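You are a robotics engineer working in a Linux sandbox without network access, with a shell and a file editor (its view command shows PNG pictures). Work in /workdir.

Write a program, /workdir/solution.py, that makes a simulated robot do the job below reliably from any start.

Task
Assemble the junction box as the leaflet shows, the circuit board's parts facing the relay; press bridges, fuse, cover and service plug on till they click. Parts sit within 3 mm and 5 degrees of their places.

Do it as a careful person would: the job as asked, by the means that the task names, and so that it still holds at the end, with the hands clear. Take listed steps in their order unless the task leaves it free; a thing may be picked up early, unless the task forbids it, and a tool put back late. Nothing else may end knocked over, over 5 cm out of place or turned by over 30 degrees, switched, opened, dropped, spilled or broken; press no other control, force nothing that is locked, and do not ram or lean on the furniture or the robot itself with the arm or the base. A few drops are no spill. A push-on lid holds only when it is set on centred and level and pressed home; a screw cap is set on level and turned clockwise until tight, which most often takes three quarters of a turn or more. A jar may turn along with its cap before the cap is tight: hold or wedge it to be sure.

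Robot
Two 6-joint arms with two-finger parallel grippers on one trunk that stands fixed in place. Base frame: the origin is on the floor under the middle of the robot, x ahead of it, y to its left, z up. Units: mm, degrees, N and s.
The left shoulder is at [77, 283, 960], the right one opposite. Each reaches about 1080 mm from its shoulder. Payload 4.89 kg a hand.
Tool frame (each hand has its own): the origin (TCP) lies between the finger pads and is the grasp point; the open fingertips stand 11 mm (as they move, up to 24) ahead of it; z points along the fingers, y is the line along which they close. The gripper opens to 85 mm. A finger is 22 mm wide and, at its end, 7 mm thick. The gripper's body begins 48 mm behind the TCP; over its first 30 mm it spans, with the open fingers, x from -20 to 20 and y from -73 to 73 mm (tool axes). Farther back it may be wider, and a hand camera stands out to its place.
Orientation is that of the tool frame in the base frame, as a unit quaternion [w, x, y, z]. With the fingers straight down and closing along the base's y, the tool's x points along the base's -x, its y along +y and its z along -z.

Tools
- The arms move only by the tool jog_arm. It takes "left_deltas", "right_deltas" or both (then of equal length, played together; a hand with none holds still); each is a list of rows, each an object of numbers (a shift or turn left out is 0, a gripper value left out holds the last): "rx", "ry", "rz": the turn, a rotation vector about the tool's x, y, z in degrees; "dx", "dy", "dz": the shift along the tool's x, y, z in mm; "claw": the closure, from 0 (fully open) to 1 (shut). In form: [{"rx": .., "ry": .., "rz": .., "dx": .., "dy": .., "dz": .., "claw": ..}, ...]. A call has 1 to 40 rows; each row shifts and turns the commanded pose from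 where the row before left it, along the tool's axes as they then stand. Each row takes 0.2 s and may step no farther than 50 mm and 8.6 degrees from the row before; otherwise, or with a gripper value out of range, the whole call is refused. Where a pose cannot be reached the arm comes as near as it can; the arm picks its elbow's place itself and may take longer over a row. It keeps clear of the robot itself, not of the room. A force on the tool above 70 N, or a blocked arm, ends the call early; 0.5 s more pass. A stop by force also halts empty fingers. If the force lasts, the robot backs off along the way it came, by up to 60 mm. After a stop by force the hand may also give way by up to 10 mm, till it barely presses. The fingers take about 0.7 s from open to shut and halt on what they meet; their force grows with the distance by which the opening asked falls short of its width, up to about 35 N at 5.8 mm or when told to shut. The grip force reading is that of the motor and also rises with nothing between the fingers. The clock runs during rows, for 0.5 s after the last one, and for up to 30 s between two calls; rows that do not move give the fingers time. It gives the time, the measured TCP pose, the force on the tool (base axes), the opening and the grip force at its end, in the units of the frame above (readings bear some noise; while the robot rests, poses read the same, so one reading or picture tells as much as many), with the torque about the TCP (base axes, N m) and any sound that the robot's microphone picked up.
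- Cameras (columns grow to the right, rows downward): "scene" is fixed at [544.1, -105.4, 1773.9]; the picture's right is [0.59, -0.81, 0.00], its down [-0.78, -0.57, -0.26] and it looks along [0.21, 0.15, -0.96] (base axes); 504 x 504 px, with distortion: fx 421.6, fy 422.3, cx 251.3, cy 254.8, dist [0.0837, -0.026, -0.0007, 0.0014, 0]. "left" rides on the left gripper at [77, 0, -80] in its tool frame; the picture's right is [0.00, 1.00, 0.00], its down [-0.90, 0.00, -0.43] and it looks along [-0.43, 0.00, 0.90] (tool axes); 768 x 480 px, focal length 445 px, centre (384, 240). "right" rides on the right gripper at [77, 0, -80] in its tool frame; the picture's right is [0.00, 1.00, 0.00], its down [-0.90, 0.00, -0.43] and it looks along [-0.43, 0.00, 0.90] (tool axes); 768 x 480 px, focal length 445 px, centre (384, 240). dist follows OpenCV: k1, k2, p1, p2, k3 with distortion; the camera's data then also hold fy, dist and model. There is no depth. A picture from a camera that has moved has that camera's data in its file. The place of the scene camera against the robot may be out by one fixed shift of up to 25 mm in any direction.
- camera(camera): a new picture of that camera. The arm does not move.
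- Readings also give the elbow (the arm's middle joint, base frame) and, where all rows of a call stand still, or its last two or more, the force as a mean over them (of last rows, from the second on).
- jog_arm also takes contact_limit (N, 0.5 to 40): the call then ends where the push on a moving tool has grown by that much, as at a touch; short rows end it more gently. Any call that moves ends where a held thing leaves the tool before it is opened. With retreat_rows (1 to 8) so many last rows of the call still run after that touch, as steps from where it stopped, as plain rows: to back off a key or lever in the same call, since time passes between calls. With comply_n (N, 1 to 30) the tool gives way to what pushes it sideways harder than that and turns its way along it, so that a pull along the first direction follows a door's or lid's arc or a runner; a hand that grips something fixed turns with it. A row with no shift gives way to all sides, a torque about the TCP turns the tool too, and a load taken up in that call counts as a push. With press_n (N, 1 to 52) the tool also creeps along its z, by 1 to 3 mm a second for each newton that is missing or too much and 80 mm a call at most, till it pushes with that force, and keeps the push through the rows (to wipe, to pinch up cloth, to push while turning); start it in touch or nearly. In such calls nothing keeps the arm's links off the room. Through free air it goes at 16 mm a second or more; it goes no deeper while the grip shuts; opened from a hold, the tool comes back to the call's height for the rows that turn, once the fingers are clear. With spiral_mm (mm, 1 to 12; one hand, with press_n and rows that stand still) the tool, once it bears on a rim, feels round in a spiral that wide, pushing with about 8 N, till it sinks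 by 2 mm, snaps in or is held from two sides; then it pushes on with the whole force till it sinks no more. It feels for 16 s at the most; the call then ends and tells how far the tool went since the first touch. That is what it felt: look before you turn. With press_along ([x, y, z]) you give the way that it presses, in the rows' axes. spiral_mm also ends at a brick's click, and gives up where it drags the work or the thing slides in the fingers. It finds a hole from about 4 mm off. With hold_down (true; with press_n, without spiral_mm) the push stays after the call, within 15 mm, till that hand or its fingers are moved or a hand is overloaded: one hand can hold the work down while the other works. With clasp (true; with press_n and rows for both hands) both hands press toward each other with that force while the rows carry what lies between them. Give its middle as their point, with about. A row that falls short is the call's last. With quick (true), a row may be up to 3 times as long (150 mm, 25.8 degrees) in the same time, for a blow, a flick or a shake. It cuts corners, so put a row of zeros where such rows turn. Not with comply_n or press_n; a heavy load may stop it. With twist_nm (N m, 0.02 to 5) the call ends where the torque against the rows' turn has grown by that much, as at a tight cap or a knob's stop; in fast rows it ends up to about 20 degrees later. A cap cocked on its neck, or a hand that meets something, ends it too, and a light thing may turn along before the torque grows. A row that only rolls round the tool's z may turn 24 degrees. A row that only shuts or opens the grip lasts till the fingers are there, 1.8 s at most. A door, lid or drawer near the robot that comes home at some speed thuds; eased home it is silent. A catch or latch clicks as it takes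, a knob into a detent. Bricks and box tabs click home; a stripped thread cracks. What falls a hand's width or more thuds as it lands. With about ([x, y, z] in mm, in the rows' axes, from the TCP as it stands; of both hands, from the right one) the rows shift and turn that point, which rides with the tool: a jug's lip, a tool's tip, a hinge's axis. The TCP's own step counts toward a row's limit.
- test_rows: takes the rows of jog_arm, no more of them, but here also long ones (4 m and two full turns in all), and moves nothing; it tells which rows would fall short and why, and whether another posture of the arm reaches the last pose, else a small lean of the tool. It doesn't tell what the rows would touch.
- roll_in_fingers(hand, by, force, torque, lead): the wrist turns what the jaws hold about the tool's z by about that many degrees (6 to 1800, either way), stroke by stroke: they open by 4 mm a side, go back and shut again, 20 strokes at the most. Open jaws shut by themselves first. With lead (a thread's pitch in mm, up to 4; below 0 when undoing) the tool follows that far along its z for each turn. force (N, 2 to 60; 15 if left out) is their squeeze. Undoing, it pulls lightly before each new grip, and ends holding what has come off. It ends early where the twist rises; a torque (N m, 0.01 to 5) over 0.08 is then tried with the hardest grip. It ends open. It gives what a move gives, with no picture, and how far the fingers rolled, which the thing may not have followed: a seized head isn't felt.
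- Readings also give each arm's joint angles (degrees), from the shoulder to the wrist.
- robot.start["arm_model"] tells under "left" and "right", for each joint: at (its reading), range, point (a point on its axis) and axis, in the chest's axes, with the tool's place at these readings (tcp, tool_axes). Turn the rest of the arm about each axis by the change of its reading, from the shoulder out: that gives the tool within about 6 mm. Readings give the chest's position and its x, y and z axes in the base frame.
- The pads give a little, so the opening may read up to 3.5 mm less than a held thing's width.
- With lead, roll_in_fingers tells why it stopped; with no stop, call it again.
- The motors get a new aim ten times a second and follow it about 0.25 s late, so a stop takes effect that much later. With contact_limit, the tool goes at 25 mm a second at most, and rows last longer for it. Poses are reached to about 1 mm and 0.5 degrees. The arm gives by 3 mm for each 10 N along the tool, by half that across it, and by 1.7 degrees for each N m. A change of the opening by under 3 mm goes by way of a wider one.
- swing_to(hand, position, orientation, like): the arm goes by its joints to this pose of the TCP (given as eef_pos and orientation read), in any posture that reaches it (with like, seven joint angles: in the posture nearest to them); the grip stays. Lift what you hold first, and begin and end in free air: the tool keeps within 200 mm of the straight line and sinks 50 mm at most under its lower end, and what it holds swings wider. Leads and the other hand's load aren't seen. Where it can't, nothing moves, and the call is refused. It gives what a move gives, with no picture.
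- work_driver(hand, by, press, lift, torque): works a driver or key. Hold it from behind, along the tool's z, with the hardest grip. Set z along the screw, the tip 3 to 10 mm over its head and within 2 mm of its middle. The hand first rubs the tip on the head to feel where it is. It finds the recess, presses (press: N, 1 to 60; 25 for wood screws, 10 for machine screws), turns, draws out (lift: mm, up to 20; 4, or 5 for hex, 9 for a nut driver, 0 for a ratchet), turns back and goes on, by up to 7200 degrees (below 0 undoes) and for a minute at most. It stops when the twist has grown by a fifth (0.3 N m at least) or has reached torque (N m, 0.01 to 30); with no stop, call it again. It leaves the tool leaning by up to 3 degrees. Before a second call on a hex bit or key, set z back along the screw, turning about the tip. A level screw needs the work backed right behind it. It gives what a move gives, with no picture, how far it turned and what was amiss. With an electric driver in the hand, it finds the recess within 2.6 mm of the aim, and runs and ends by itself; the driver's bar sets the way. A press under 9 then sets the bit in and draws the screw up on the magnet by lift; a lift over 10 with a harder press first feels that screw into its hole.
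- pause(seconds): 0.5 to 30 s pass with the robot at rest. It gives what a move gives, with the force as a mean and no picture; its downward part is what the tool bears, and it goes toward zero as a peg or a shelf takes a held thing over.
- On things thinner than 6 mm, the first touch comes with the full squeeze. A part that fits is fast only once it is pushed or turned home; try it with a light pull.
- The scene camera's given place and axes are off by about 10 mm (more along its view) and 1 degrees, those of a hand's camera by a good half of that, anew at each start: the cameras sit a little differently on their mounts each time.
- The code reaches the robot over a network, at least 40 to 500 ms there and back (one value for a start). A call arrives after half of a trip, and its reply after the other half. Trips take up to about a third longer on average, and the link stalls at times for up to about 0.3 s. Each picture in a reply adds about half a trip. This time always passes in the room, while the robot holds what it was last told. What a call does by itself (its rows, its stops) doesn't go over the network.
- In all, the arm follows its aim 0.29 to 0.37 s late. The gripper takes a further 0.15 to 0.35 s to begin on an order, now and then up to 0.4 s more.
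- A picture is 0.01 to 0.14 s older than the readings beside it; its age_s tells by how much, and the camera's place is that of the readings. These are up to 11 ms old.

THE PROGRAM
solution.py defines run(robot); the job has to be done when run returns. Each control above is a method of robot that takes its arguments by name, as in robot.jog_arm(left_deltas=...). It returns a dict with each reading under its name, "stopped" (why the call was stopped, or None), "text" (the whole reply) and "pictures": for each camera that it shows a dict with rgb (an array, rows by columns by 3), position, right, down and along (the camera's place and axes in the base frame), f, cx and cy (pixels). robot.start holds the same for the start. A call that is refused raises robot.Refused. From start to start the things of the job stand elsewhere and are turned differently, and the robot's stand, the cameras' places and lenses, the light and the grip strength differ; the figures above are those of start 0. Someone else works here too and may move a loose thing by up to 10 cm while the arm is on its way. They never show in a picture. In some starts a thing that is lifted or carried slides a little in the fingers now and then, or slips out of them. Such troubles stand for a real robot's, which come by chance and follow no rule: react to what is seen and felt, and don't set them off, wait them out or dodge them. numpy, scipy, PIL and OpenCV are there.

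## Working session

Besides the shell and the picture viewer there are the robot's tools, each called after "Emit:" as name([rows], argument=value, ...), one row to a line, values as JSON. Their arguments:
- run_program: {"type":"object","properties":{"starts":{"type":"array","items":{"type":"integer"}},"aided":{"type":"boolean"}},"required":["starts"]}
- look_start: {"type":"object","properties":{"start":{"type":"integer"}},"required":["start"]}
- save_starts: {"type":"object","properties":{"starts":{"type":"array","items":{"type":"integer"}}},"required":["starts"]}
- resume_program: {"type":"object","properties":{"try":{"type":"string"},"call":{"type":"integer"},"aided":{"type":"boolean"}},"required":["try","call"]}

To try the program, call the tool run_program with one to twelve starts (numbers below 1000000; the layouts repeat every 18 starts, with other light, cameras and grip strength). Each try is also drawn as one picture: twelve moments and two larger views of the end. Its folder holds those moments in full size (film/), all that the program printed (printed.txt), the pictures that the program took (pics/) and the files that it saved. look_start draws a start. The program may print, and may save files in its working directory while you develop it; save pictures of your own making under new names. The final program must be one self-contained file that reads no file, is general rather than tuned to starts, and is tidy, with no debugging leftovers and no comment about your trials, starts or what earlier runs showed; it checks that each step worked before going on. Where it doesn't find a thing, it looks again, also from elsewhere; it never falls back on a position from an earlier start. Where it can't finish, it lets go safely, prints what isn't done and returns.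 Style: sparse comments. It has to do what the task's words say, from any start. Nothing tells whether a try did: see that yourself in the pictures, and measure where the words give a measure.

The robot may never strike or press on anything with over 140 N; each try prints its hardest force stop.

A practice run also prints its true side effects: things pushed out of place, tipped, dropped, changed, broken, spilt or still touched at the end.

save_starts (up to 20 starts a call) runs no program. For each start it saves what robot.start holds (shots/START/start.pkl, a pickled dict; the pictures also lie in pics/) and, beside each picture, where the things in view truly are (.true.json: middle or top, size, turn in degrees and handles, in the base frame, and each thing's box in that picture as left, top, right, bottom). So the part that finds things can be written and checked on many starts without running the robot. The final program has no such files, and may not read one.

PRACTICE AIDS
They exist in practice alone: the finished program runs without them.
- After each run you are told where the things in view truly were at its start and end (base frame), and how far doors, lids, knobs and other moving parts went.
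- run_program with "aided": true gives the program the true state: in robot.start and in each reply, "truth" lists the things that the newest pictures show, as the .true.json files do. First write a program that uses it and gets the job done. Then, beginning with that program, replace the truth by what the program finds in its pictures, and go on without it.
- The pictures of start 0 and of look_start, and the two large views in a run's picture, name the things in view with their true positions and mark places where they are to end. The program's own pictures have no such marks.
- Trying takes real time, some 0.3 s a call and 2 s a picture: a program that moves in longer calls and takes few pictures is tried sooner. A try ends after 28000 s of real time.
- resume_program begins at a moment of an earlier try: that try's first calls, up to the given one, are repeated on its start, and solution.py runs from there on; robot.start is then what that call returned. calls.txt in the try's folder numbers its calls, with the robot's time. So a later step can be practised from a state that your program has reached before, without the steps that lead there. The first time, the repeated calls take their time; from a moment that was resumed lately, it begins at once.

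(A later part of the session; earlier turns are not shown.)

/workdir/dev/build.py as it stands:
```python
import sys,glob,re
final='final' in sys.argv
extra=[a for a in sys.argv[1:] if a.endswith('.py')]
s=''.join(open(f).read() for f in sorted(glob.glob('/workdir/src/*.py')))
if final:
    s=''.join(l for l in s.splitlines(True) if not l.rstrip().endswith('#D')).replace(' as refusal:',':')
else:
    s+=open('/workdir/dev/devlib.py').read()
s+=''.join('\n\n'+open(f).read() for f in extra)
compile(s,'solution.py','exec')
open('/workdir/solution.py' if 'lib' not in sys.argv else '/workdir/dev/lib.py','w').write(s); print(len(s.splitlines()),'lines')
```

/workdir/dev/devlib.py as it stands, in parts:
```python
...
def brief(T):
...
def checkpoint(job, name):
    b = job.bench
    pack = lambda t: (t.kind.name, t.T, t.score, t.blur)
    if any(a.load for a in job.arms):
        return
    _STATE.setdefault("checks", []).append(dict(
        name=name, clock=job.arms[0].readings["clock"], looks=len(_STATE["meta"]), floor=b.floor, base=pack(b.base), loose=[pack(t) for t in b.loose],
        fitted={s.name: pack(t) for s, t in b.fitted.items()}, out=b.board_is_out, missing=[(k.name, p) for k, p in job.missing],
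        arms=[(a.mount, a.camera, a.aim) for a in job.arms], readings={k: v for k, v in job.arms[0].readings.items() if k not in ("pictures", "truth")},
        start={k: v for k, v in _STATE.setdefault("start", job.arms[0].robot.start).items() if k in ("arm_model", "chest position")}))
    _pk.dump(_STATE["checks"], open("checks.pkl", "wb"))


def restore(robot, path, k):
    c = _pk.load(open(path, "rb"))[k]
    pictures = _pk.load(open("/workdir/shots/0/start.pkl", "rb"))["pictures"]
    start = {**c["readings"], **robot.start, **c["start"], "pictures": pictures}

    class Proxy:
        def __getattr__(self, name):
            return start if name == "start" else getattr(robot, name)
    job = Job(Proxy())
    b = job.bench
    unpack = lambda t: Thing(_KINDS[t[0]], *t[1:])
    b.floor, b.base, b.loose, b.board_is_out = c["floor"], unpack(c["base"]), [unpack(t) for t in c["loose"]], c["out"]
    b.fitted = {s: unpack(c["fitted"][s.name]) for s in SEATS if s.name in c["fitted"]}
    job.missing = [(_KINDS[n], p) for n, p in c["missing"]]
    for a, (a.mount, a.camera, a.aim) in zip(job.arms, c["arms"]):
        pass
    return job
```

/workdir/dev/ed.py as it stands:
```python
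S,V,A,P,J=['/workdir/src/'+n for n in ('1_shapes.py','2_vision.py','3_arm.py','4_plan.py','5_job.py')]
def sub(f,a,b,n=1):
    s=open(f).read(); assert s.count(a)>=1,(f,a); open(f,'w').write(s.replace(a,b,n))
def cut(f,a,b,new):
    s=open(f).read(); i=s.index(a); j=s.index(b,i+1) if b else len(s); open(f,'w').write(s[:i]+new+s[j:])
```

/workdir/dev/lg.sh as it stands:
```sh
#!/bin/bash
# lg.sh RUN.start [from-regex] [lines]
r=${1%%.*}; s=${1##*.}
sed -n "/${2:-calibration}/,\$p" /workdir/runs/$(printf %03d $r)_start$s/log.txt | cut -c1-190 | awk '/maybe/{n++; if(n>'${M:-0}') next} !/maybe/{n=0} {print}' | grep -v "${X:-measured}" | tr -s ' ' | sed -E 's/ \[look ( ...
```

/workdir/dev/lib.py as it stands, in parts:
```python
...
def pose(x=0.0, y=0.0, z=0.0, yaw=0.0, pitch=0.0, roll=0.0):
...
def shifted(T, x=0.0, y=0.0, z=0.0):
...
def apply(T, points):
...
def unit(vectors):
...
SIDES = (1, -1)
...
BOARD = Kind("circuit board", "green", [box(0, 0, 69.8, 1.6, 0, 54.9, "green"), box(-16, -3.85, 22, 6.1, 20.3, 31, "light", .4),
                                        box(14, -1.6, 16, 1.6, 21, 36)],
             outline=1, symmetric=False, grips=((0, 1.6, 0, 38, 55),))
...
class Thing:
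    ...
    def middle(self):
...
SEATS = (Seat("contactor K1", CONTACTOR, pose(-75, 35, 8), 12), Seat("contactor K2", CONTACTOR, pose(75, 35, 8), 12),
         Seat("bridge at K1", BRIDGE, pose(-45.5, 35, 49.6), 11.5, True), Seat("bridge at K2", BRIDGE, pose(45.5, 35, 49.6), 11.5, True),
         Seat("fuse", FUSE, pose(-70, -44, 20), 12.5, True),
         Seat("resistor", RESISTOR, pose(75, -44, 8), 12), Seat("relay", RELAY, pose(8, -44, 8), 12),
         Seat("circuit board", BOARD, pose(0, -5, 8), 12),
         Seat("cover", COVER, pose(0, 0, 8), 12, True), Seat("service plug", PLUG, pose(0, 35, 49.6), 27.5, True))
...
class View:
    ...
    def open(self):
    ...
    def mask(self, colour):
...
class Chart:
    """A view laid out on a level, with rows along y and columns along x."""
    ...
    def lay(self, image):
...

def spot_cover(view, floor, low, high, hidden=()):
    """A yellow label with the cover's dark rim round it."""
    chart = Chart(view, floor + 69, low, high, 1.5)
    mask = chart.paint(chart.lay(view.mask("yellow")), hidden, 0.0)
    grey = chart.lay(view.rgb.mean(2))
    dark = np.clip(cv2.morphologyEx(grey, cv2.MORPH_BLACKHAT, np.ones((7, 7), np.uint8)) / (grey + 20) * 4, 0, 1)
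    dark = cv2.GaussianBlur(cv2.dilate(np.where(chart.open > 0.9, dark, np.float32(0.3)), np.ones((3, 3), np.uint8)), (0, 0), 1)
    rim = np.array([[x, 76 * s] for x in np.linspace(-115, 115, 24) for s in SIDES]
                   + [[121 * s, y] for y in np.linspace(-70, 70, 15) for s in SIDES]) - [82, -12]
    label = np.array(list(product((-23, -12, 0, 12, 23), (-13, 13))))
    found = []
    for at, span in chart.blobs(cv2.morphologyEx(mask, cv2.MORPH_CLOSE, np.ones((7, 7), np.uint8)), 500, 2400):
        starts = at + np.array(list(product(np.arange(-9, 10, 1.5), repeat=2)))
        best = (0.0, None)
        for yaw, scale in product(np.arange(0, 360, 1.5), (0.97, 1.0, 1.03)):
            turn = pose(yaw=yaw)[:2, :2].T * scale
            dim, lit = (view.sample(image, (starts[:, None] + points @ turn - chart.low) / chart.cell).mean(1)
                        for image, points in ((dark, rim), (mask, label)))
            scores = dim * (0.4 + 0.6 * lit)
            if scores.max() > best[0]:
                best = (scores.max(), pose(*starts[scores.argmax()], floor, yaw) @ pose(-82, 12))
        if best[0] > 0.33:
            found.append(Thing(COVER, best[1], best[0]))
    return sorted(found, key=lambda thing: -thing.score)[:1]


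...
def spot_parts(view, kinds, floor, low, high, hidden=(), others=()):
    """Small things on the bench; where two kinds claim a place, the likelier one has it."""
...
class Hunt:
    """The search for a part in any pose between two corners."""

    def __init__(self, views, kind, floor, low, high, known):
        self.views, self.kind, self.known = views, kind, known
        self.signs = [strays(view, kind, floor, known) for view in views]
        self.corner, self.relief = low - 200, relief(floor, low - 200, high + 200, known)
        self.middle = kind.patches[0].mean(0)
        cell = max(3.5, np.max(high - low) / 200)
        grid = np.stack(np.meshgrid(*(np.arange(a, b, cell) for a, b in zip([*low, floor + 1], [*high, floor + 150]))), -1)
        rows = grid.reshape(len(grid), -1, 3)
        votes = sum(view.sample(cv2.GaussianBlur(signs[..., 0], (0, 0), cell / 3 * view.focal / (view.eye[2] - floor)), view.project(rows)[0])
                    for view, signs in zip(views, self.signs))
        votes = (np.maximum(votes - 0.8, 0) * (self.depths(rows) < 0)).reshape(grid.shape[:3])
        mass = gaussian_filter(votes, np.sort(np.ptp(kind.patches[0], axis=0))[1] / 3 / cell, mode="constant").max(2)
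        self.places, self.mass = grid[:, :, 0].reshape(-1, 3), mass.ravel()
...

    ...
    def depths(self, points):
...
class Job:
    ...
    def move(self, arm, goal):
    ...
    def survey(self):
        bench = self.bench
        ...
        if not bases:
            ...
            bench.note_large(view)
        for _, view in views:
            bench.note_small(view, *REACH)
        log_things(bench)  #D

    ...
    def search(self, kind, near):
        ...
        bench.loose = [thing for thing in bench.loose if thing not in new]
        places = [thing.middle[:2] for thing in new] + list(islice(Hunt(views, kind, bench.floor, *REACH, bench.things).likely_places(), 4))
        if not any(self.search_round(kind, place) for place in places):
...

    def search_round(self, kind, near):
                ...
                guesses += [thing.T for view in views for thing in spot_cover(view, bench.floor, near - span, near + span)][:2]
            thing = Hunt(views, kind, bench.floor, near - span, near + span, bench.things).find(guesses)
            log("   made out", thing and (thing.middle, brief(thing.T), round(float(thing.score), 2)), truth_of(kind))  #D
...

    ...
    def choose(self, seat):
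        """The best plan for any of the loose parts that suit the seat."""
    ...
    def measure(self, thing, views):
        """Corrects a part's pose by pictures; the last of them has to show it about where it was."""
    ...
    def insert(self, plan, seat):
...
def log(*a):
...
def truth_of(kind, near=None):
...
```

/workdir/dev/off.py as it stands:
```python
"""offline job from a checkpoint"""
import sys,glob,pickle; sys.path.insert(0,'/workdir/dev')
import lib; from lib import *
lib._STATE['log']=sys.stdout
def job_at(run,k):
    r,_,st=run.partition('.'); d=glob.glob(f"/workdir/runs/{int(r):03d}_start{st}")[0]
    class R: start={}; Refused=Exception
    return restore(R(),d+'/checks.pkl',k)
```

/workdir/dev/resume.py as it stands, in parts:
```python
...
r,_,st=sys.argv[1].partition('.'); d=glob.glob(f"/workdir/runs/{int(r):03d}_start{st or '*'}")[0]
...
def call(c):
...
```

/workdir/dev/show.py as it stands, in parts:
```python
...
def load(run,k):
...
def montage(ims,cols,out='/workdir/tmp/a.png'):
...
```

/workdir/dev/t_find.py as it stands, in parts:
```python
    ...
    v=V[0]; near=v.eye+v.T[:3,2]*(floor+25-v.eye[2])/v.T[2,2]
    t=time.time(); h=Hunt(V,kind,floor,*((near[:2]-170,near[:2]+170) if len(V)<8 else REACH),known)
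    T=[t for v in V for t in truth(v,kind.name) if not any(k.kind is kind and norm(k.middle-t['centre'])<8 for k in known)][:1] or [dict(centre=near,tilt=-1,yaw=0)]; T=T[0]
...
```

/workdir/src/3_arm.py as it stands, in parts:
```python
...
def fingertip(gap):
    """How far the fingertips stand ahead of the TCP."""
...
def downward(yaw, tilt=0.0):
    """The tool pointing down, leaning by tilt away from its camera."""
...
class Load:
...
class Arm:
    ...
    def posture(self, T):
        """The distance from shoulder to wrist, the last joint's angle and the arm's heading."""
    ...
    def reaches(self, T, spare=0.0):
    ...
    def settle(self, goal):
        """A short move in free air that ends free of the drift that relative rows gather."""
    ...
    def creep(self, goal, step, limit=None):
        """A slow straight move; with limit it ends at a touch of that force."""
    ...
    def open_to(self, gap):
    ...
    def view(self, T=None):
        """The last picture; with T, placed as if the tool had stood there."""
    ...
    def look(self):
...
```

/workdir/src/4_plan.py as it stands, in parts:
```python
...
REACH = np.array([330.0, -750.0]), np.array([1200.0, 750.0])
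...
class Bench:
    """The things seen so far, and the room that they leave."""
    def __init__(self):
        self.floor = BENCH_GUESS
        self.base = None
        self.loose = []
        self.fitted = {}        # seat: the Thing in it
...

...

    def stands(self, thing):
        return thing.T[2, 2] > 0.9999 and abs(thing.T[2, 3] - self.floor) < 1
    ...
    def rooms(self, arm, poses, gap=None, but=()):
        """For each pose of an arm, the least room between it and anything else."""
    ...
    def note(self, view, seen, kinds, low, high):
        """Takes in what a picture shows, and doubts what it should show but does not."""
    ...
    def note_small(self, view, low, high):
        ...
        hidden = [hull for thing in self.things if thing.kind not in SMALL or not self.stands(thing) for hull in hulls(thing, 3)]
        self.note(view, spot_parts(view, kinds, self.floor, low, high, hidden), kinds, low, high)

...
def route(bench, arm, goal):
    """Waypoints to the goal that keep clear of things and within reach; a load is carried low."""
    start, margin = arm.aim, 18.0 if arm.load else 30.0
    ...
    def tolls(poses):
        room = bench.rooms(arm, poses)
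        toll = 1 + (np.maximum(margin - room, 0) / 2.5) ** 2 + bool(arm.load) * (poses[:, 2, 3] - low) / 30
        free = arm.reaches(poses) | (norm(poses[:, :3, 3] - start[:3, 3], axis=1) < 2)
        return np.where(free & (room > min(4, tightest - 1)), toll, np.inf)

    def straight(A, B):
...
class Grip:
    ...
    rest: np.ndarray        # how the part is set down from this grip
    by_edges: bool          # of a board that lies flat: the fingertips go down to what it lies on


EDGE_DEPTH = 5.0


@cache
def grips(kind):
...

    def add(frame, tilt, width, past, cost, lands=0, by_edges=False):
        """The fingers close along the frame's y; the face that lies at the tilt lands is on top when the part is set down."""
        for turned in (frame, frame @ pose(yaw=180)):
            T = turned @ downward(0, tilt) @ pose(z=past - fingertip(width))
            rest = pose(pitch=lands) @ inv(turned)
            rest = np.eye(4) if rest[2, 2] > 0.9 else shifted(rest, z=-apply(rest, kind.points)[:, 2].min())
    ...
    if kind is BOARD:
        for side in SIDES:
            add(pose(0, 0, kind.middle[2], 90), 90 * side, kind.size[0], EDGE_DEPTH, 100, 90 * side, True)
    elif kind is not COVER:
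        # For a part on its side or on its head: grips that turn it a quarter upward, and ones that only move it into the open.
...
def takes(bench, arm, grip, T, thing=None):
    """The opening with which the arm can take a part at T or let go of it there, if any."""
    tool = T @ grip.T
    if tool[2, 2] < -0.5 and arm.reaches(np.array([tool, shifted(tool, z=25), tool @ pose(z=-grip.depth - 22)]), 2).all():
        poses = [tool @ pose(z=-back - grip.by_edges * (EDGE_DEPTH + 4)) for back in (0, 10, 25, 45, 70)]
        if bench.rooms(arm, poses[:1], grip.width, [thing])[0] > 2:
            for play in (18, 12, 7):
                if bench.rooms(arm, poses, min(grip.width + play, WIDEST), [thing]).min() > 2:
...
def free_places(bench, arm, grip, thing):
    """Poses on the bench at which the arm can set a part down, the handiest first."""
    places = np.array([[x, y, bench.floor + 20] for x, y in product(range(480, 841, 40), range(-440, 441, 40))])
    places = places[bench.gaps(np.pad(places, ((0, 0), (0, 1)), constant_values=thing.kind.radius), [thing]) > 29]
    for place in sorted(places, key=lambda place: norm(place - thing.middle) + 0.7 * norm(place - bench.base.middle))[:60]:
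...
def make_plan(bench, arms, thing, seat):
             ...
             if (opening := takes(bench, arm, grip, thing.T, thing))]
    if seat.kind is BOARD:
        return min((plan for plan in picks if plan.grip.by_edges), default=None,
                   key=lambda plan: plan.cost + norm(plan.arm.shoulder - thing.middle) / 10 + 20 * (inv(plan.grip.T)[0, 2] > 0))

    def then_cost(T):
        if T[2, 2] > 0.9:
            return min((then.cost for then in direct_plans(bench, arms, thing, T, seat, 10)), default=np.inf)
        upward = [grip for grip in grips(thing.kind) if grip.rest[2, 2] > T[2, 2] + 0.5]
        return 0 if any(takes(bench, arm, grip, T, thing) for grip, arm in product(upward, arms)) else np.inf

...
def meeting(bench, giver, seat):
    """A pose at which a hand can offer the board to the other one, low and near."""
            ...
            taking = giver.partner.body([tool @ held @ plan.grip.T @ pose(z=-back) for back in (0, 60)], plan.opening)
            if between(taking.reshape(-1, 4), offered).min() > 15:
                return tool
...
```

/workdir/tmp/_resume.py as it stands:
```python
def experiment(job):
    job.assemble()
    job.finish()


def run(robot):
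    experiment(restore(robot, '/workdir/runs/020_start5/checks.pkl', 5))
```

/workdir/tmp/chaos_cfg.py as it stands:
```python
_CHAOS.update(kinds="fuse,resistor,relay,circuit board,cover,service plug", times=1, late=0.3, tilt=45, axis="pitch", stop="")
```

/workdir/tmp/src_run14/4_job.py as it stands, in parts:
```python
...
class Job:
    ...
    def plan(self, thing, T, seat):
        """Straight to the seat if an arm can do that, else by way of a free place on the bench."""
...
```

```bash
cd /workdir; python3 dev/show.py 21.5 o 108 109 118 132; python3 dev/resume.py 21.5 | grep circuit | head -8; export OMP_NUM_THREADS=1; python3 dev/build.py lib; cat > tmp/t_meet.py <<'E'
import sys,time; sys.path.insert(0,'/workdir/dev')
from off import *
C=pickle.load(open('runs/021_start5/checks.pkl','rb')); k=[i for i,c in enumerate(C) if c['name']=='circuit board'][2]
job=job_at('21.5',k); bench=job.bench; seat=SEATS[7]; p=job.choose(seat); giver=p.arm; bench.loose.remove(p.thing)
giver.load=Load(BOARD,inv(p.grip.T),inv(p.grip.T),70,85,5); giver.readings[giver.side+'_finger_gap']=70; giver.aim=shifted(p.thing.T@p.grip.T,z=25)
print(giver.load.T.round(2))
held, options = giver.load.T, []
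for x, y, tilt, turn, spin in product(range(520, 801, 70), range(-280, 281, 70), (60, 75), (0, 30, 60, -30), (0, 12, -12)):
    heading = giver.posture(pose(x, y, bench.floor) @ downward(0))[2]
    tool = downward(heading - turn * giver.outward, tilt) @ pose(yaw=spin + 180 * (held[0, 2] > 0))
    for z in (85, 115, 150):
        T = shifted(tool, *[x, y, bench.floor + z] - apply(tool @ held, BOARD.middle)); options.append(T)
tools=np.array(options); print(len(tools),(tools[0]@held).round(2))
tools = tools[giver.reaches(tools, 4) & giver.reaches(tools @ pose(z=-50))]; print(len(tools))
tools=tools[np.minimum(bench.rooms(giver, tools), bench.rooms(giver, tools @ pose(z=-50))) > 16]; print(len(tools))
why=Counter()
for tool in tools[::5]:
    giver.aim=tool
    for g in grips(BOARD):
        if g.cost<=18:
            why['pick',bool(takes(bench,giver.partner,g,tool@held)),'seat',bool(takes(bench,giver.partner,g,bench.base.T@seat.T))]+=1
print(why)
E
python3 tmp/t_meet.py
```

```text
17 circuit board clock 929.5 call 406 looks 92
18 circuit board clock 966.0 call 425 looks 98
19 circuit board clock 1019.3 call 443 looks 107
20 circuit board clock 1089.7 call 460 looks 112
21 circuit board clock 1114.4 call 469 looks 117
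22 circuit board clock 1143.5 call 480 looks 119
23 circuit board clock 1167.9 call 489 looks 124
24 circuit board clock 1190.1 call 500 looks 126
2032 lines
[[ -0.    -0.     1.   -27.45]
 [ -1.     0.    -0.    -0.  ]
 [ -0.    -1.    -0.    11.23]
 [  0.     0.     0.     1.  ]]
3240 [[   0.74   -0.59    0.34  508.94]
 [   0.68    0.64   -0.37 -267.93]
 [  -0.      0.5     0.87  803.47]
 [   0.      0.      0.      1.  ]]
2537
1920
Counter({('pick', True, 'seat', True): 1596, ('pick', True, 'seat', False): 965, ('pick', False, 'seat', False): 645, ('pick', False, 'seat', True): 634})
```

View /workdir/tmp/a.png

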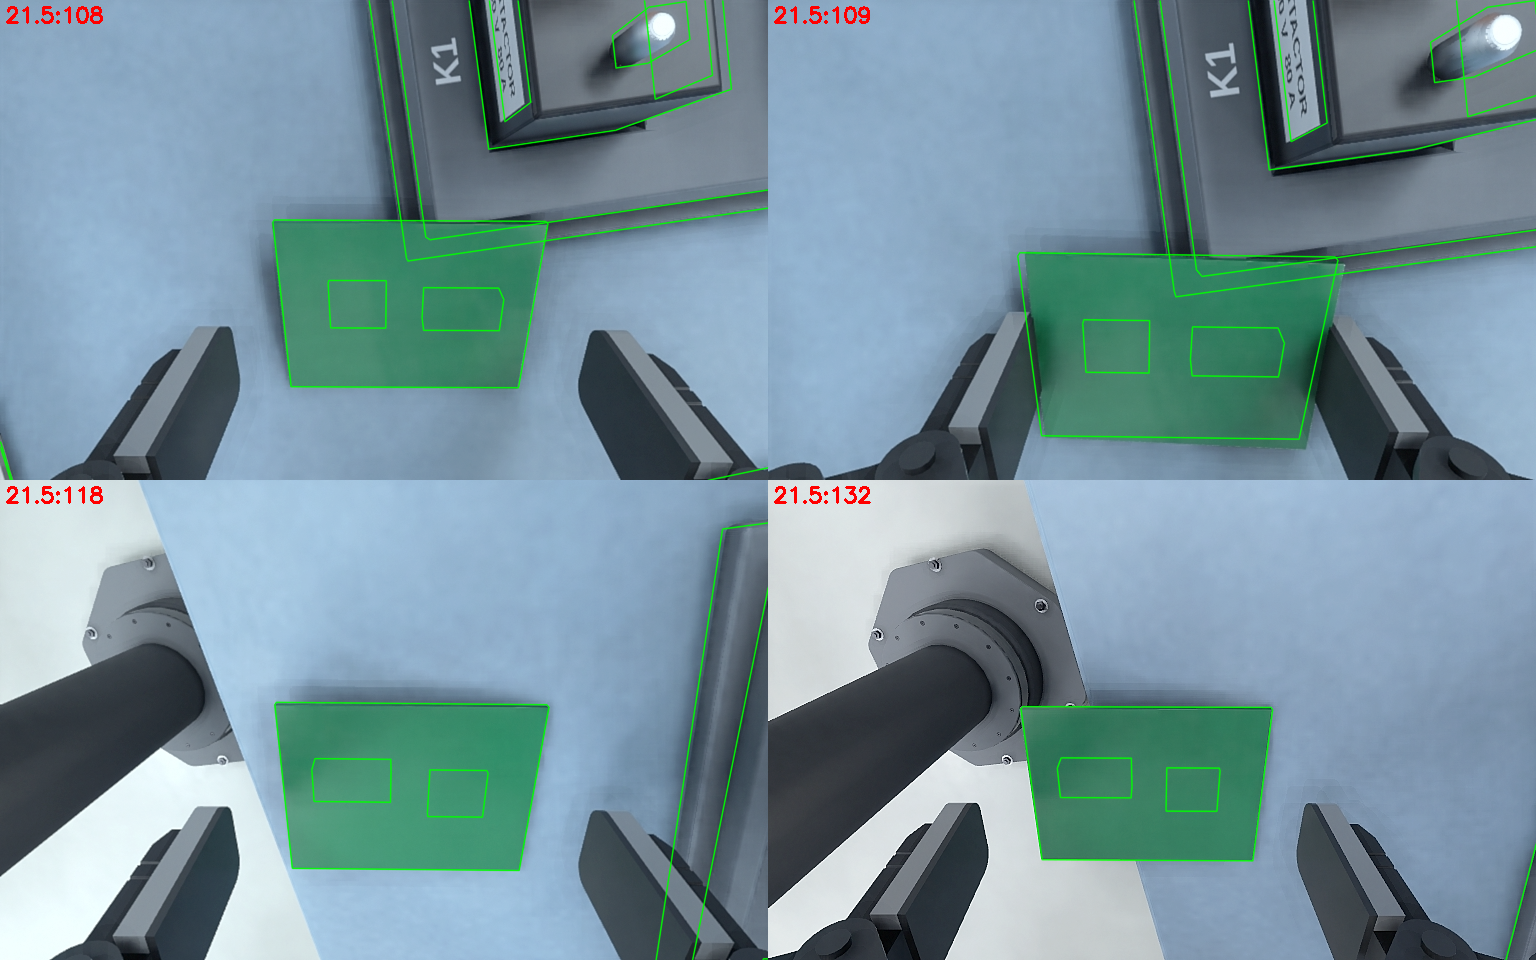

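```bash
cd /workdir; PYTHONPATH=dev python3 - <<'E'
from ed import *
sub(V,'''def spot_cover(view''','''def bench_outline(views, floor, low, high):
    """The corners of the bench's top, as far as the pictures show it."""
    charts = [Chart(view, floor, low, high, 5.0) for view in views]
    shown = sum(chart.lay(chart.view.mask("bench")) * chart.open for chart in charts)
    top = (shown > 0.5 * sum(chart.open for chart in charts) + 0.1).astype(np.uint8)
    _, labels, stats, _ = cv2.connectedComponentsWithStats(cv2.morphologyEx(top, cv2.MORPH_OPEN, np.ones((5, 5), np.uint8)))
    return low + 5.0 * cv2.convexHull(cv2.findNonZero(np.uint8(labels == 1 + stats[1:, cv2.CC_STAT_AREA].argmax())))[:, 0]


def spot_cover(view''')
E
python3 dev/build.py lib; export OMP_NUM_THREADS=1; python3 - <<'E'
import sys,glob; sys.path.insert(0,'/workdir/dev')
from show import *
ims=[]
for run in '15.6 15.13 16.14 18.4 18.8 18.9 18.16 19.20 19.26 19.33 19.41 20.1 20.2 20.5'.split():
    V=[load(run,k) for k in range(8)]; o=bench_outline(V,740.5,*REACH)
    im=np.zeros((300,174,3),np.float32); w=np.zeros((300,174,1),np.float32)+1e-3
    for v in V: c=Chart(v,740.5,*REACH,5.); im+=c.lay(v.rgb)*c.open[...,None]; w+=c.open[...,None]
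    im=cv2.resize((im/w)[...,::-1].astype(np.uint8),None,fx=1.25,fy=1.25); cv2.polylines(im,[np.int32((o-REACH[0])/4)],True,(0,0,255)); ims.append(im)
    print(run,o.min(0),o.max(0),end='; ')
montage(ims,7)
E
```

```text
2041 lines
15.6 [ 460. -520.] [1130.  720.]; 15.13 [ 560. -520.] [1195.  715.]; 16.14 [ 610. -520.] [1195.  720.]; 18.4 [ 560. -525.] [1195.  720.]; 18.8 [ 560. -620.] [1195.  620.]; 18.9 [ 460. -520.] [1130.  725.]; 18.16 [ 560. -620.] [1195.  620.]; 19.20 [ 415. -520.] [1085.  720.]; 19.26 [ 565. -620.] [1195.  625.]; 19.33 [ 510. -570.] [1185.  670.]; 19.41 [ 515. -570.] [1180.  670.]; 20.1 [ 560. -620.] [1195.  620.]; 20.2 [ 410. -520.] [1085.  720.]; 20.5 [ 510. -570.] [1185.  670.]; 
```

View /workdir/tmp/a.png

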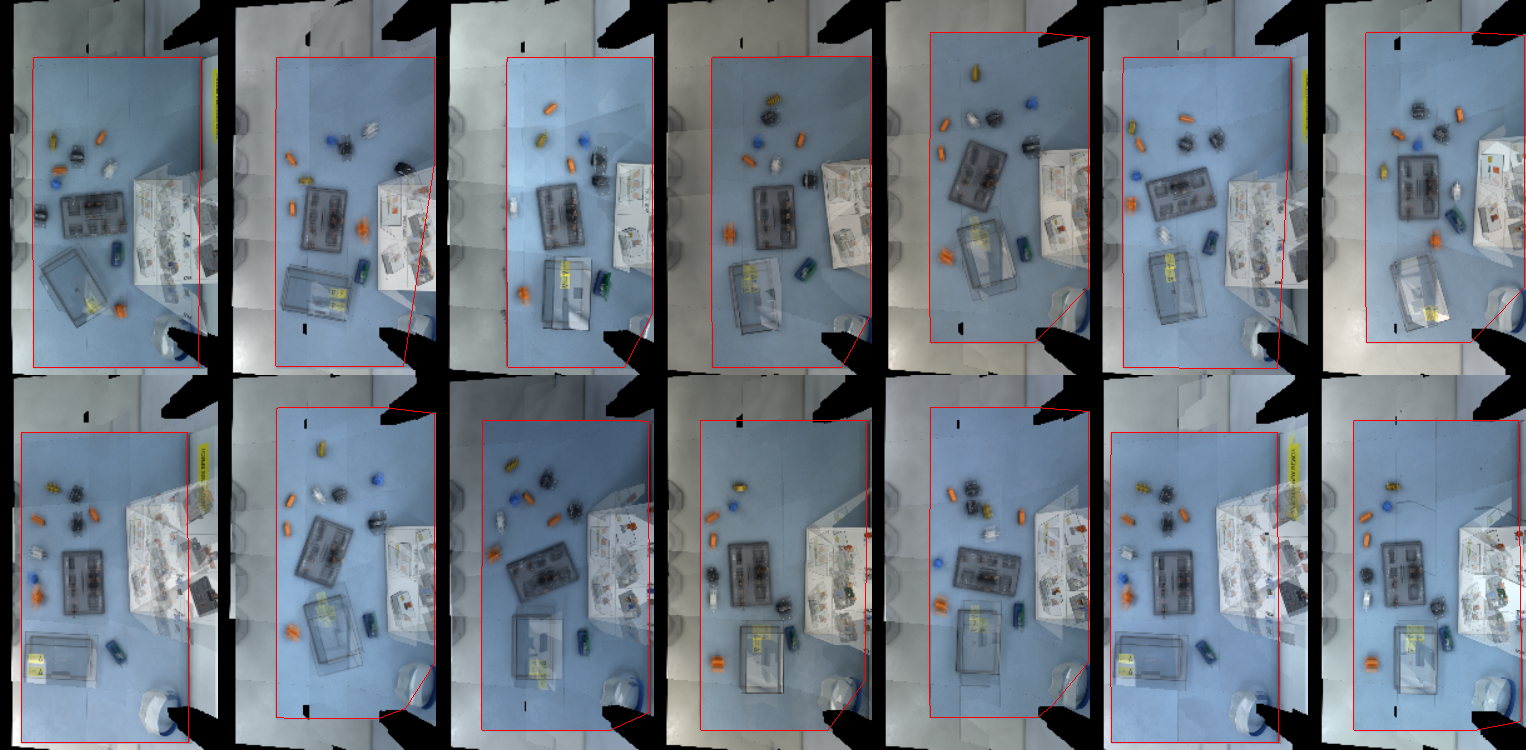

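```bash
cd /workdir; PYTHONPATH=dev python3 - <<'E'
from ed import *
sub(P,'''        self.base = None
''','''        self.outline = None     # corners of its top, anticlockwise
        self.base = None
''')
sub(P,'''    def stands(self''','''    def inland(self, points):
        """How far points lie inside the bench's edge."""
        inward = unit(np.roll(self.outline, -1, 0) - self.outline)[:, ::-1] * [-1, 1]
        return ((points[..., None, :2] - self.outline) * inward).sum(-1).min(-1)

    def stands(self''')
sub(P,'''        toll = 1 + (np.maximum(margin - room, 0) / 2.5) ** 2 + bool(arm.load) * (poses[:, 2, 3] - low) / 30
''','''        toll = 1 + (np.maximum(margin - room, 0) / 2.5) ** 2
        if arm.load:
            toll += (poses[:, 2, 3] - low) / 30 + (np.maximum(arm.load.kind.radius + 60 - bench.inland(poses[:, :3, 3]), 0) / 20) ** 2
''')
sub(P,"a load is carried low.","a load is carried low and over the bench.")
sub(P,'''product(range(480, 841, 40), range(-440, 441, 40))])
''','''product(range(480, 961, 30), range(-510, 511, 30))])
    places = places[bench.inland(places) > max(thing.kind.radius, 85)]
''')
sub(P,"[:60]:\n        goals","[:90:2]:\n        goals")
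sub(P,'''    by_edges: bool          # of a board that lies flat: the fingertips go down to what it lies on
''','''    by_edges: bool          # of a board that lies flat: the fingertips go down to what it lies on

    @property
    def hands_over(self):
        return self.by_edges and self.width > BOARD.size[2] + 5
''')
sub(P,"lands=0, by_edges=False):","lands=0, skew=None):")
sub(P,'''            T = turned @ downward(0, tilt) @ pose(z=past - fingertip(width))
''','''            T, by_edges = turned @ downward(0, tilt) @ pose(roll=skew or 0) @ pose(z=past - fingertip(width)), skew is not None
''')
sub(P,'''        for side in SIDES:
            add(pose(0, 0, kind.middle[2], 90), 90 * side, kind.size[0], EDGE_DEPTH, 100, 90 * side, True)
''','''        # By two edges, askew as it may lie; and by any edge that stands up, to lay it down.
        for side, skew, (pitch, width, cost) in product(SIDES, (0, 9, -9, 18, -18), ((0, kind.size[0], 100), (90, kind.size[2], 140))):
            past = EDGE_DEPTH + width / 2 * abs(np.sin(np.radians(skew)))
            add(pose(z=kind.middle[2], pitch=pitch) @ pose(yaw=90), 90 * side, width * np.cos(np.radians(skew)), past, cost, 90 * side, skew)
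        for pitch, edge in ((90, kind.size[0]), (-90, kind.size[0]), (180, kind.size[2])):
            add(pose(z=kind.middle[2], pitch=pitch) @ pose(z=edge / 2), 0, 1.6, 15, 160)
''')
cut(P,"    if tool[2, 2] < -0.5 and","        poses = [tool @",'''    level = tool[2, 2] < -0.5 and not (grip.by_edges and abs(tool[2, 1]) > 0.085)
    if level and arm.reaches(np.array([tool, shifted(tool, z=25), tool @ pose(z=-grip.depth - 22)]), 2).all():
''')
sub(P,"for play in (18, 12, 7):","for play in (8,) if grip.by_edges else (18, 12, 7):")
cut(P,"    if seat.kind is BOARD:\n        return min((plan","\n    def then_cost",'''    if offers := [plan for plan in picks if plan.grip.hands_over]:
        return min(offers, key=lambda plan: plan.cost + norm(plan.arm.shoulder - thing.middle) / 10 + 40 * (inv(plan.grip.T)[0, 2] > 0.5))
''')
sub(P,'''        upward = [grip for grip in grips(thing.kind) if grip.rest[2, 2] > T[2, 2] + 0.5]
''','''        if thing.kind is BOARD and abs(T[2, 1]) < 0.5:
            return 0
        upward = [grip for grip in grips(thing.kind) if grip.hands_over or grip.rest[2, 2] > T[2, 2] + 0.5]
''')
sub(P,'''        if T[2, 2] > 0.9:
            return min((then.cost''','''        if T[2, 2] > 0.9 and thing.kind is not BOARD:
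            return min((then.cost''')
sub(P,"offered).min() > 15","offered).min() > 6")
sub(P,"product(range(520, 801, 70), range(-280, 281, 70), (60, 75), (0, 30, 60, -30), (0, 12, -12)):\n","product(range(520, 901, 60), range(-280, 281, 70), (60, 75), (0, 30, 60, -30), (0, 12, -12)):\n")
sub(P,"    tools = tools[giver.reaches(tools, 4) & giver.reaches(tools @ pose(z=-50))]","    tools = tools[giver.reaches(tools, 4) & giver.reaches(tools @ pose(z=-50)) & (bench.inland(tools[:, :3, 3]) > 110)]")
sub(J,'''        for _, view in views:
            bench.note_small(view, *REACH)
''','''        bench.outline = bench_outline([view for _, view in views], bench.floor, *REACH)
        for _, view in views:
            bench.note_small(view, *REACH)
''')
sub(P,"self.note(view, spot_parts(view, kinds, self.floor, low, high, hidden), kinds, low, high)","""seen = spot_parts(view, kinds, self.floor, low, high, hidden)
        self.note(view, [thing for thing in seen if self.inland(thing.middle) > -10], kinds, low, high)""")
sub(V,"def __init__(self, views, kind, floor, low, high, known):\n        self.views, self.kind, self.known = views, kind, known\n",
 "def __init__(self, views, kind, bench, low, high):\n        floor, known = bench.floor, bench.things\n        self.views, self.kind, self.known = views, kind, known\n")
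sub(V,"(self.depths(rows) < 0)).reshape","(self.depths(rows) < 0) * (bench.inland(grid[:, :, 0]) > -10).repeat(grid.shape[2], 1)).reshape")
sub(J,"Hunt(views, kind, bench.floor, *REACH, bench.things)","Hunt(views, kind, bench, *REACH)")
sub(J,"Hunt(views, kind, bench.floor, near - span, near + span, bench.things)","Hunt(views, kind, bench, near - span, near + span)")
sub('dev/devlib.py',"floor=b.floor, base","outline=b.outline, floor=b.floor, base")
sub('dev/devlib.py',"    job.missing = [","    b.outline = c.get('outline', np.array([[510., -570], [1185, -570], [1185, 670], [510, 670]]))\n    job.missing = [")
sub('dev/t_find.py',"h=Hunt(V,kind,floor,*((near[:2]-170,near[:2]+170) if len(V)<8 else REACH),known)","b=Bench(); b.floor,b.loose,b.outline=floor,known,bench_outline([load(run,k) for k in range(8)],floor,*REACH); h=Hunt(V,kind,b,*((near[:2]-170,near[:2]+170) if len(V)<8 else REACH))")
E
python3 dev/build.py lib; export OMP_NUM_THREADS=1; python3 dev/t_find.py cont:18.16:21-23 cont:18.16:27-34; python3 - <<'E'
import sys,time; sys.path.insert(0,'/workdir/dev')
from off import *
for k in (19,21):
    job=job_at('21.5',k); bench=job.bench; seat=SEATS[7]; p=job.choose(seat); giver=p.arm; bench.loose.remove(p.thing)
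    print(giver.side,p.grip.cost,p.grip.width,p.opening,brief(p.thing.T@p.grip.T),inv(p.grip.T)[0,2])
    giver.load=Load(BOARD,inv(p.grip.T),inv(p.grip.T),70,85,5); giver.readings[giver.side+'_finger_gap']=70; giver.aim=shifted(p.thing.T@p.grip.T,z=25)
    t=time.time(); M=meeting(bench,giver,seat); print(brief(M),brief(M@giver.load.T),time.time()-t,[brief(w)[:3] for w in route(bench,giver,M)])
E
echo '_CHAOS.update(kinds="cover,service plug", times=1, late=0.6, tilt=0, stop="")' > tmp/chaos_cfg.py; CH=1 python3 dev/resume.py 21.5 21
```

```text
2064 lines
cont:18.16:21-23 mass 1.30 err [-0.8 -1.1 -0. ] tilt 1 / 0 score 0.96 4.4s
cont:18.16:27-34 mass 0.77 [[-124.0, 252.0], [198.0, 800.0], [4.0, -2.0], [-26.0, 402.0]]
left 100 69.8 77.8 [ 800.   184.2  761.5 -102.2  -22.2 -180. ] 1.0
[811.3  78.8 832.9 -45.5 -60.  180. ] [808.5  81.7 803.5  44.5  -0.   30. ] 0.7339122295379639 [array([801.1, 173.7, 810.5]), array([805.7, 131.5, 846.5]), array([811.3,  78.8, 832.9])]
left 100 68.94064617354061 76.94064617354061 [560.2 120.9 752.1  77.9   0.1 179.6] -1.0
[635.9   6.7 830.2 124.9  60.  180. ] [631.1  13.7 803.4  27.    4.5  29.7] 0.7735087871551514 [array([635.9,   6.7, 830.2])]
2129 lines
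021_start5 circuit board call 469
```

Emit:
resume_program(try="021_start5", call=469, aided=true)

```text
start 5: the program ran to its end; ended at 1799 s after 263 calls; force stops 0; side effects: none; picture: runs/022_start5/film.png
truly, at the start (base frame, mm): junction box base middle [710.0, 45.0, 775.0], turned -93.0 degrees; black contactor middle [562.0, 51.0, 766.0], turned 73.0 degrees; black contactor middle [843.0, 178.0, 766.0], turned -17.0 degrees; blue relay middle [644.0, -225.0, 757.0], turned 124.0 degrees; gold resistor middle [669.0, -304.0, 754.0], turned 176.0 degrees; green circuit board middle [873.0, 302.0, 771.0], turned -103.0 degrees; white fuse middle [563.0, 144.0, 755.0], turned -88.0 degrees; copper bridge middle [560.0, -180.0, 749.0], turned 149.0 degrees; copper bridge middle [564.0, -90.0, 749.0], turned 97.0 degrees; clear cover middle [751.0, 378.0, 783.0], turned -90.0 degrees; orange service plug middle [581.0, 394.0, 765.0], turned -179.0 degrees
truly, at the end (base frame, mm): junction box base middle [709.0, 46.0, 775.0], turned -94.0 degrees; black contactor middle [749.0, 119.0, 774.0], turned 86.0 degrees; black contactor middle [739.0, -31.0, 774.0], turned -93.0 degrees; blue relay middle [664.0, 40.0, 765.0], turned 87.0 degrees; gold resistor middle [660.0, -26.0, 762.0], turned -93.0 degrees; green circuit board middle [887.0, 198.0, 743.0], turned 1.0 degrees; white fuse middle [670.0, 118.0, 775.0], turned -93.0 degrees; copper bridge middle [741.0, -2.0, 800.0], turned 86.0 degrees; copper bridge middle [747.0, 89.0, 800.0], turned 87.0 degrees; clear cover middle [751.0, 378.0, 783.0], turned -90.0 degrees; orange service plug middle [581.0, 394.0, 765.0], turned -179.0 degrees
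Mishap: the circuit board was not gripped
Mishap: the circuit board was not gripped
Mishap: the circuit board was not gripped
Mishap: the circuit board was not gripped
Mishap: the circuit board was not gripped
Mishap: the circuit board was not gripped
Mishap: the circuit board was not gripped
Mishap: the circuit board was not gripped
Mishap: the circuit board was not gripped
Mishap: the circuit board was not gripped
Mishap: the circuit board can't be gripped where it lies
Mishap: the left arm was stopped: None
Not done: circuit board, cover, service plug
```

```bash
cd /workdir; X='hover\|hold 0\|base \[' dev/lg.sh 22.5 "circuit" 70 | grep -v "^#[0-9# ]*$" | cut -c1-200
```

```text
circuit board left grip 100 staged [566. 147.7 746. -12.2 8.6 89.9]
#0  measured [566. 147.7 746.2 -12.2 8.6 89.9] share 1.0 moved [-0.1 0.2 -0. -0. -0. 0. ]
 measured [566. 147.7 746.2 -12.2 8.6 89.9] share 1.0 moved [-0.1 0.2 -0. -0. -0. 0. ]
#1  measured [565.9 147.6 746.6 -12.1 8.4 90.3] share 1.0 moved [-0.1 0.3 0.2 0.1 0.1 0.3]
 measured [565.9 147.7 746.7 -12.1 8.6 90.3] share 1.0 moved [-0.1 0.4 0.1 0. 0.1 0.4]
 gap 43.8 force [-14.2 3.5 27.1] off [ -0.3 -1.4 -12.4 0.2 -0.2 -1.9]
TROUBLE the circuit board was not gripped
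#2 #3 #4 #5 #6  made out (array([594.74, 112.95, 743.05]), array([599.6, 140. , 746. , -9.3, 8.6, 89.8]), 0.93) TRUE [([595.0, 113.0, 743.0], -9.0, 90)]
 way round [0.0, 0.0, 0.0, 0.0]
circuit board left grip 140 staged [599.6 140. 746. -9.3 8.6 89.8]
#7  measured [599.9 139.8 746.9 -9.3 8.7 90.1] share 0.98 moved [ 0.1 0.9 0.1 -0.1 0. 0.3]
 measured [599.8 139.9 746. -9.3 8.5 89.9] share 0.95 moved [0.2 0.1 0. 0.1 0. 0. ]
#8  measured [599.9 139.8 746.5 -9.3 8.6 90.3] share 0.98 moved [-0. 0.5 0.1 -0. 0. 0.4]
 measured [599.9 139.9 746.3 -9.3 8.5 90.1] share 0.94 moved [ 0. 0.3 0.1 -0. 0. 0.2]
 gap 55.0 force [-0.1 0.8 3.1] off [-0.1 -0.6 -0.6 0.3 -0.1 0.1]
#9  lifted None 55.0 [ 0. 0.5 -0.6]
#10 #11  set down [ 0.2 -0.2 1.2 0.2 0.2 0.1]
#12 #13 #14 #15 #16  made out (array([599.95, 239.12, 743.05]), array([608.4, 265.2, 746. , -17.1, 8.5, 89.9]), 0.94) TRUE [([601.0, 239.0, 743.0], -17.0, 90)]
 way round [0.0, 0.0, 0.0, 0.0]
circuit board left grip 100 staged [608.4 265.2 746. -17.1 8.5 89.9]
#17  measured [608.5 265.3 746.4 -17.1 8.5 89.9] share 1.0 moved [-0. 0.3 -0.1 0. -0.1 0. ]
 measured [608.4 265.2 746. -17.1 8.5 89.8] share 0.99 moved [ 0. 0. 0. 0. -0. -0.1]
#18  measured [608.4 265.3 746.7 -17. 8.4 90.3] share 1.0 moved [-0.2 0.7 -0.1 0.1 0.1 0.4]
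 measured [608.4 265.2 746.4 -17. 8.4 90.1] share 0.99 moved [-0.1 0.4 0. 0.1 0.1 0.2]
 gap 43.0 force [-13.5 3.9 28.8] off [ -0.3 -0.7 -13.3 0.2 0.1 -2.2]
TROUBLE the circuit board was not gripped
#19 #20 #21 #22 #23  made out (array([622.52, 232.98, 742.98]), array([630.8, 259.2, 745.9, -16.5, 8.5, 89.9]), 0.93) TRUE [([623.0, 233.0, 743.0], -17.0, 90)]
 way round [0.0, 0.0, 0.0, 0.0]
circuit board left grip 100 staged [630.8 259.2 745.9 -16.5 8.5 89.9]
#24  measured [630.7 259.3 746.1 -16.6 8.5 89.8] share 0.98 moved [-0.1 0.1 -0.1 -0. -0.1 -0.1]
 measured [630.7 259.2 746. -16.6 8.5 89.8] share 0.99 moved [-0.1 0. -0. 0. -0. -0.1]
#25  measured [630.5 259.2 746.6 -16.5 8.4 90.3] share 1.0 moved [-0.3 0.6 0.1 0.1 0.1 0.4]
 measured [630.6 259.2 746.4 -16.5 8.5 90.1] share 0.99 moved [-0.2 0.4 0.1 0.1 0. 0.3]
 gap 42.6 force [-12.6 2.9 27.4] off [ -0.1 -1.5 -13.6 0.1 0.1 -2.2]
TROUBLE the circuit board was not gripped
#26 #27 #28 #29 #30  made out (array([643.05, 227.65, 743. ]), array([651.6, 253.8, 745.9, -17.2, 8.5, 89.8]), 0.92) TRUE [([643.0, 227.0, 743.0], -17.0, 90)]
 way round [0.0, 0.0, 0.0, 0.0]
circuit board left grip 100 staged [651.6 253.8 745.9 -17.2 8.5 89.8]
#31  measured [651.5 253.9 746.1 -17.2 8.5 89.7] share 0.97 moved [-0.2 0.1 -0.1 -0. -0.1 -0.1]
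 measured [651.5 253.8 745.9 -17.2 8.5 89.7] share 0.98 moved [-0.1 -0. -0. -0. -0. -0.1]
#32  measured [651.5 253.9 746.4 -17.1 8.4 90.3] share 0.93 moved [-0.1 0.4 -0. 0. 0.1 0.5]
 measured [651.5 253.8 746.2 -17.1 8.4 90.1] share 0.96 moved [-0.1 0.2 0. 0.1 0.1 0.3]
 gap 40.2 force [-14.3 5.1 28.6] off [ 0.1 -1.5 -14. 0.2 0.1 -2. ]
TROUBLE the circuit board was not gripped
#33 #34 #35 #36 #37  made out (array([675.84, 218.99, 743.17]), array([683.8, 245.3, 746.2, -16. , 8.6, 90. ]), 0.82) TRUE [([676.0, 219.0, 743.0], -16.0, 90)]
 way round [0.14, 0.0, 0.0, 0.0]
circuit board left grip 100 staged [683.8 245.3 746.2 164. -8.6 -90. ]
#38  measured [684. 245.4 746.4 164. -8.5 -90.1] share 0.63 moved [-0.1 -0.2 -0.2 0.1 0. -0.1]
 measured [683.9 245.3 746.2 164. -8.5 -90. ] share 0.7 moved [-0.1 -0. -0. 0.1 0.1 -0.1]
#39  measured [683.9 245.4 746.6 164.1 -8.4 -90.2] share 0.47 moved [ 0.1 -0.4 -0.1 0.1 -0.1 -0.2]
 measured [683.9 245.3 746.3 164.1 -8.4 -90. ] share 0.64 moved [ 0.1 -0.1 -0. 0.1 -0.1 -0. ]
 gap 40.6 force [-12.3 4. 26.4] off [ -0.1 -0.6 -13.9 -0. 0.1 -1.9]
TROUBLE the circuit board was not gripped
#40 #41 #42 #43 #44  made out (array([702.11, 212.31, 743.23]), array([709.3, 238.8, 746.3, -14.3, 8.6, 90.1]), 0.73) TRUE [([703.0, 212.0, 743.0], -14.0, 90)]
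 way round [0.0, 0.0, 0.0, 0.0]
circuit board right grip 100 staged [709.3 238.8 746.3 -14.3 8.6 90.1]
#45  measured [708.9 238.8 746.1 -14.4 8.7 89.8] share 0.8 moved [-0.4 -0.2 0.1 -0.2 -0.1 -0.2]
 measured [709.1 238.8 746.4 -14.3 8.7 90. ] share 0.8 moved [-0.2 0.1 0. -0.1 -0. -0.1]
#46  measured [709. 238.7 746. -14.3 8.7 90. ] share 0.55 moved [-0.1 -0.4 0.2 0. -0. -0. ]
 measured [709.1 238.8 746.3 -14.4 8.8 90.1] share 0.73 moved [-0. -0.1 -0. -0.1 -0.1 0.1]
 gap 35.1 force [-14.8 0.5 27. ] off [ 3.6 -2.4 -15.5 0.2 0.2 -1.7]
TROUBLE the circuit board was not gripped
#47 #48 #49 #50 #51  made out (array([728.97, 209.01, 742.85]), array([736.2, 235.5, 745.9, -14.3, 8.9, 90. ]), 0.63) TRUE [([730.0, 209.0, 743.0], -14.0, 90)]
 way round [0.0, 0.0, 0.0, 0.0]
circuit board left grip 100 staged [736.2 235.5 745.9 -14.3 8.9 90. ]
#52  measured [736.8 235.5 746.4 -14.4 8.5 90.1] share 1.0 moved [ 0.5 0.6 -0.1 0.3 -0.1 0.1]
 measured [736.6 235.5 746.3 -14.4 8.6 90.3] share 0.78 moved [ 0.4 0.5 -0.1 0.2 -0.1 0.2]
#53  measured [736.8 235.6 746. -14.4 8.4 89.6] share 0.95 moved [ 0.1 -0.3 -0.2 0.2 -0.1 -0.7]
 measured [736.7 235.6 746. -14.4 8.4 89.7] share 0.82 moved [ 0.1 -0.2 -0.1 0.2 -0.1 -0.6]
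 gap 41.6 force [-12. 3. 27.2] off [ -0.5 -1. -14.3 0.1 -0. 2.1]
```

```bash
cd /workdir; cat > tmp/e_edge.py <<'E'
def experiment(job):
    bench, seat = job.bench, SEATS[7]
    def say(name):
        T = arm.T
        log(name, "gap", arm.gap, "tip z", (T[2, 3] - fingertip(arm.gap) - 740).round(2), "tilt", np.degrees(T[2, :2]).round(1), "F", arm.force, "grip", arm.readings[arm.side + "_grip_force"])
    for variant in range(3):
        plan = job.choose(seat); arm, thing = plan.arm, plan.thing
        tool = lambda back: thing.T @ plan.grip.T @ pose(z=-back)
        job.move(arm, tool(90)); arm.open_to(plan.opening); arm.settle(tool(25)); job.measure(thing, [arm.look()])
        arm.settle(tool(22)); r = arm.creep(tool(-5), 1, 3); say(f"V{variant} touch {bool(r['stopped'])}")
        arm.look()
        if variant == 1:
            arm.creep(arm.aim @ pose(z=3), 1); say("pressed")
        for gap in (72, 68, 64, 0):
            if variant == 2:
                arm.call([{"claw": 1 - gap / 85}] + [{}] * 3, press_n=4); arm.aim = arm.T
            else:
                arm.open_to(gap)
            say(f" to {gap}")
            if arm.gap < 66:
                break
        arm.look()
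        if arm.gap > 66:
            arm.creep(arm.aim @ pose(z=-25), 3); say(" lifted"); arm.look(); log(truth_of(BOARD)); arm.creep(arm.aim @ pose(z=20), 3)
        arm.open_to(80); arm.creep(arm.aim @ pose(z=-50), 6)
        bench.loose.remove(thing); job.search_round(BOARD, thing.middle[:2])
E
python3 dev/resume.py 21.5 21 tmp/e_edge.py
```

```text
2096 lines
021_start5 circuit board call 469
```

Emit:
resume_program(try="021_start5", call=469, aided=true)

```text
start 5: the program ran to its end; ended at 1275 s after 69 calls; force stops 0; side effects: none; picture: runs/023_start5/film.png
truly, at the start (base frame, mm): junction box base middle [710.0, 45.0, 775.0], turned -93.0 degrees; black contactor middle [562.0, 51.0, 766.0], turned 73.0 degrees; black contactor middle [843.0, 178.0, 766.0], turned -17.0 degrees; blue relay middle [644.0, -225.0, 757.0], turned 124.0 degrees; gold resistor middle [669.0, -304.0, 754.0], turned 176.0 degrees; green circuit board middle [873.0, 302.0, 771.0], turned -103.0 degrees; white fuse middle [563.0, 144.0, 755.0], turned -88.0 degrees; copper bridge middle [560.0, -180.0, 749.0], turned 149.0 degrees; copper bridge middle [564.0, -90.0, 749.0], turned 97.0 degrees; clear cover middle [751.0, 378.0, 783.0], turned -90.0 degrees; orange service plug middle [581.0, 394.0, 765.0], turned -179.0 degrees
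truly, at the end (base frame, mm): junction box base middle [709.0, 46.0, 775.0], turned -94.0 degrees; black contactor middle [749.0, 119.0, 774.0], turned 86.0 degrees; black contactor middle [739.0, -31.0, 774.0], turned -93.0 degrees; blue relay middle [664.0, 40.0, 765.0], turned 87.0 degrees; gold resistor middle [660.0, -25.0, 762.0], turned -93.0 degrees; green circuit board middle [568.0, 119.0, 743.0], turned -12.0 degrees; white fuse middle [670.0, 119.0, 775.0], turned -93.0 degrees; copper bridge middle [741.0, -1.0, 800.0], turned 87.0 degrees; copper bridge middle [747.0, 89.0, 800.0], turned 87.0 degrees; clear cover middle [751.0, 378.0, 783.0], turned -90.0 degrees; board holder middle [877.0, 301.0, 748.0], turned -103.0 degrees
```

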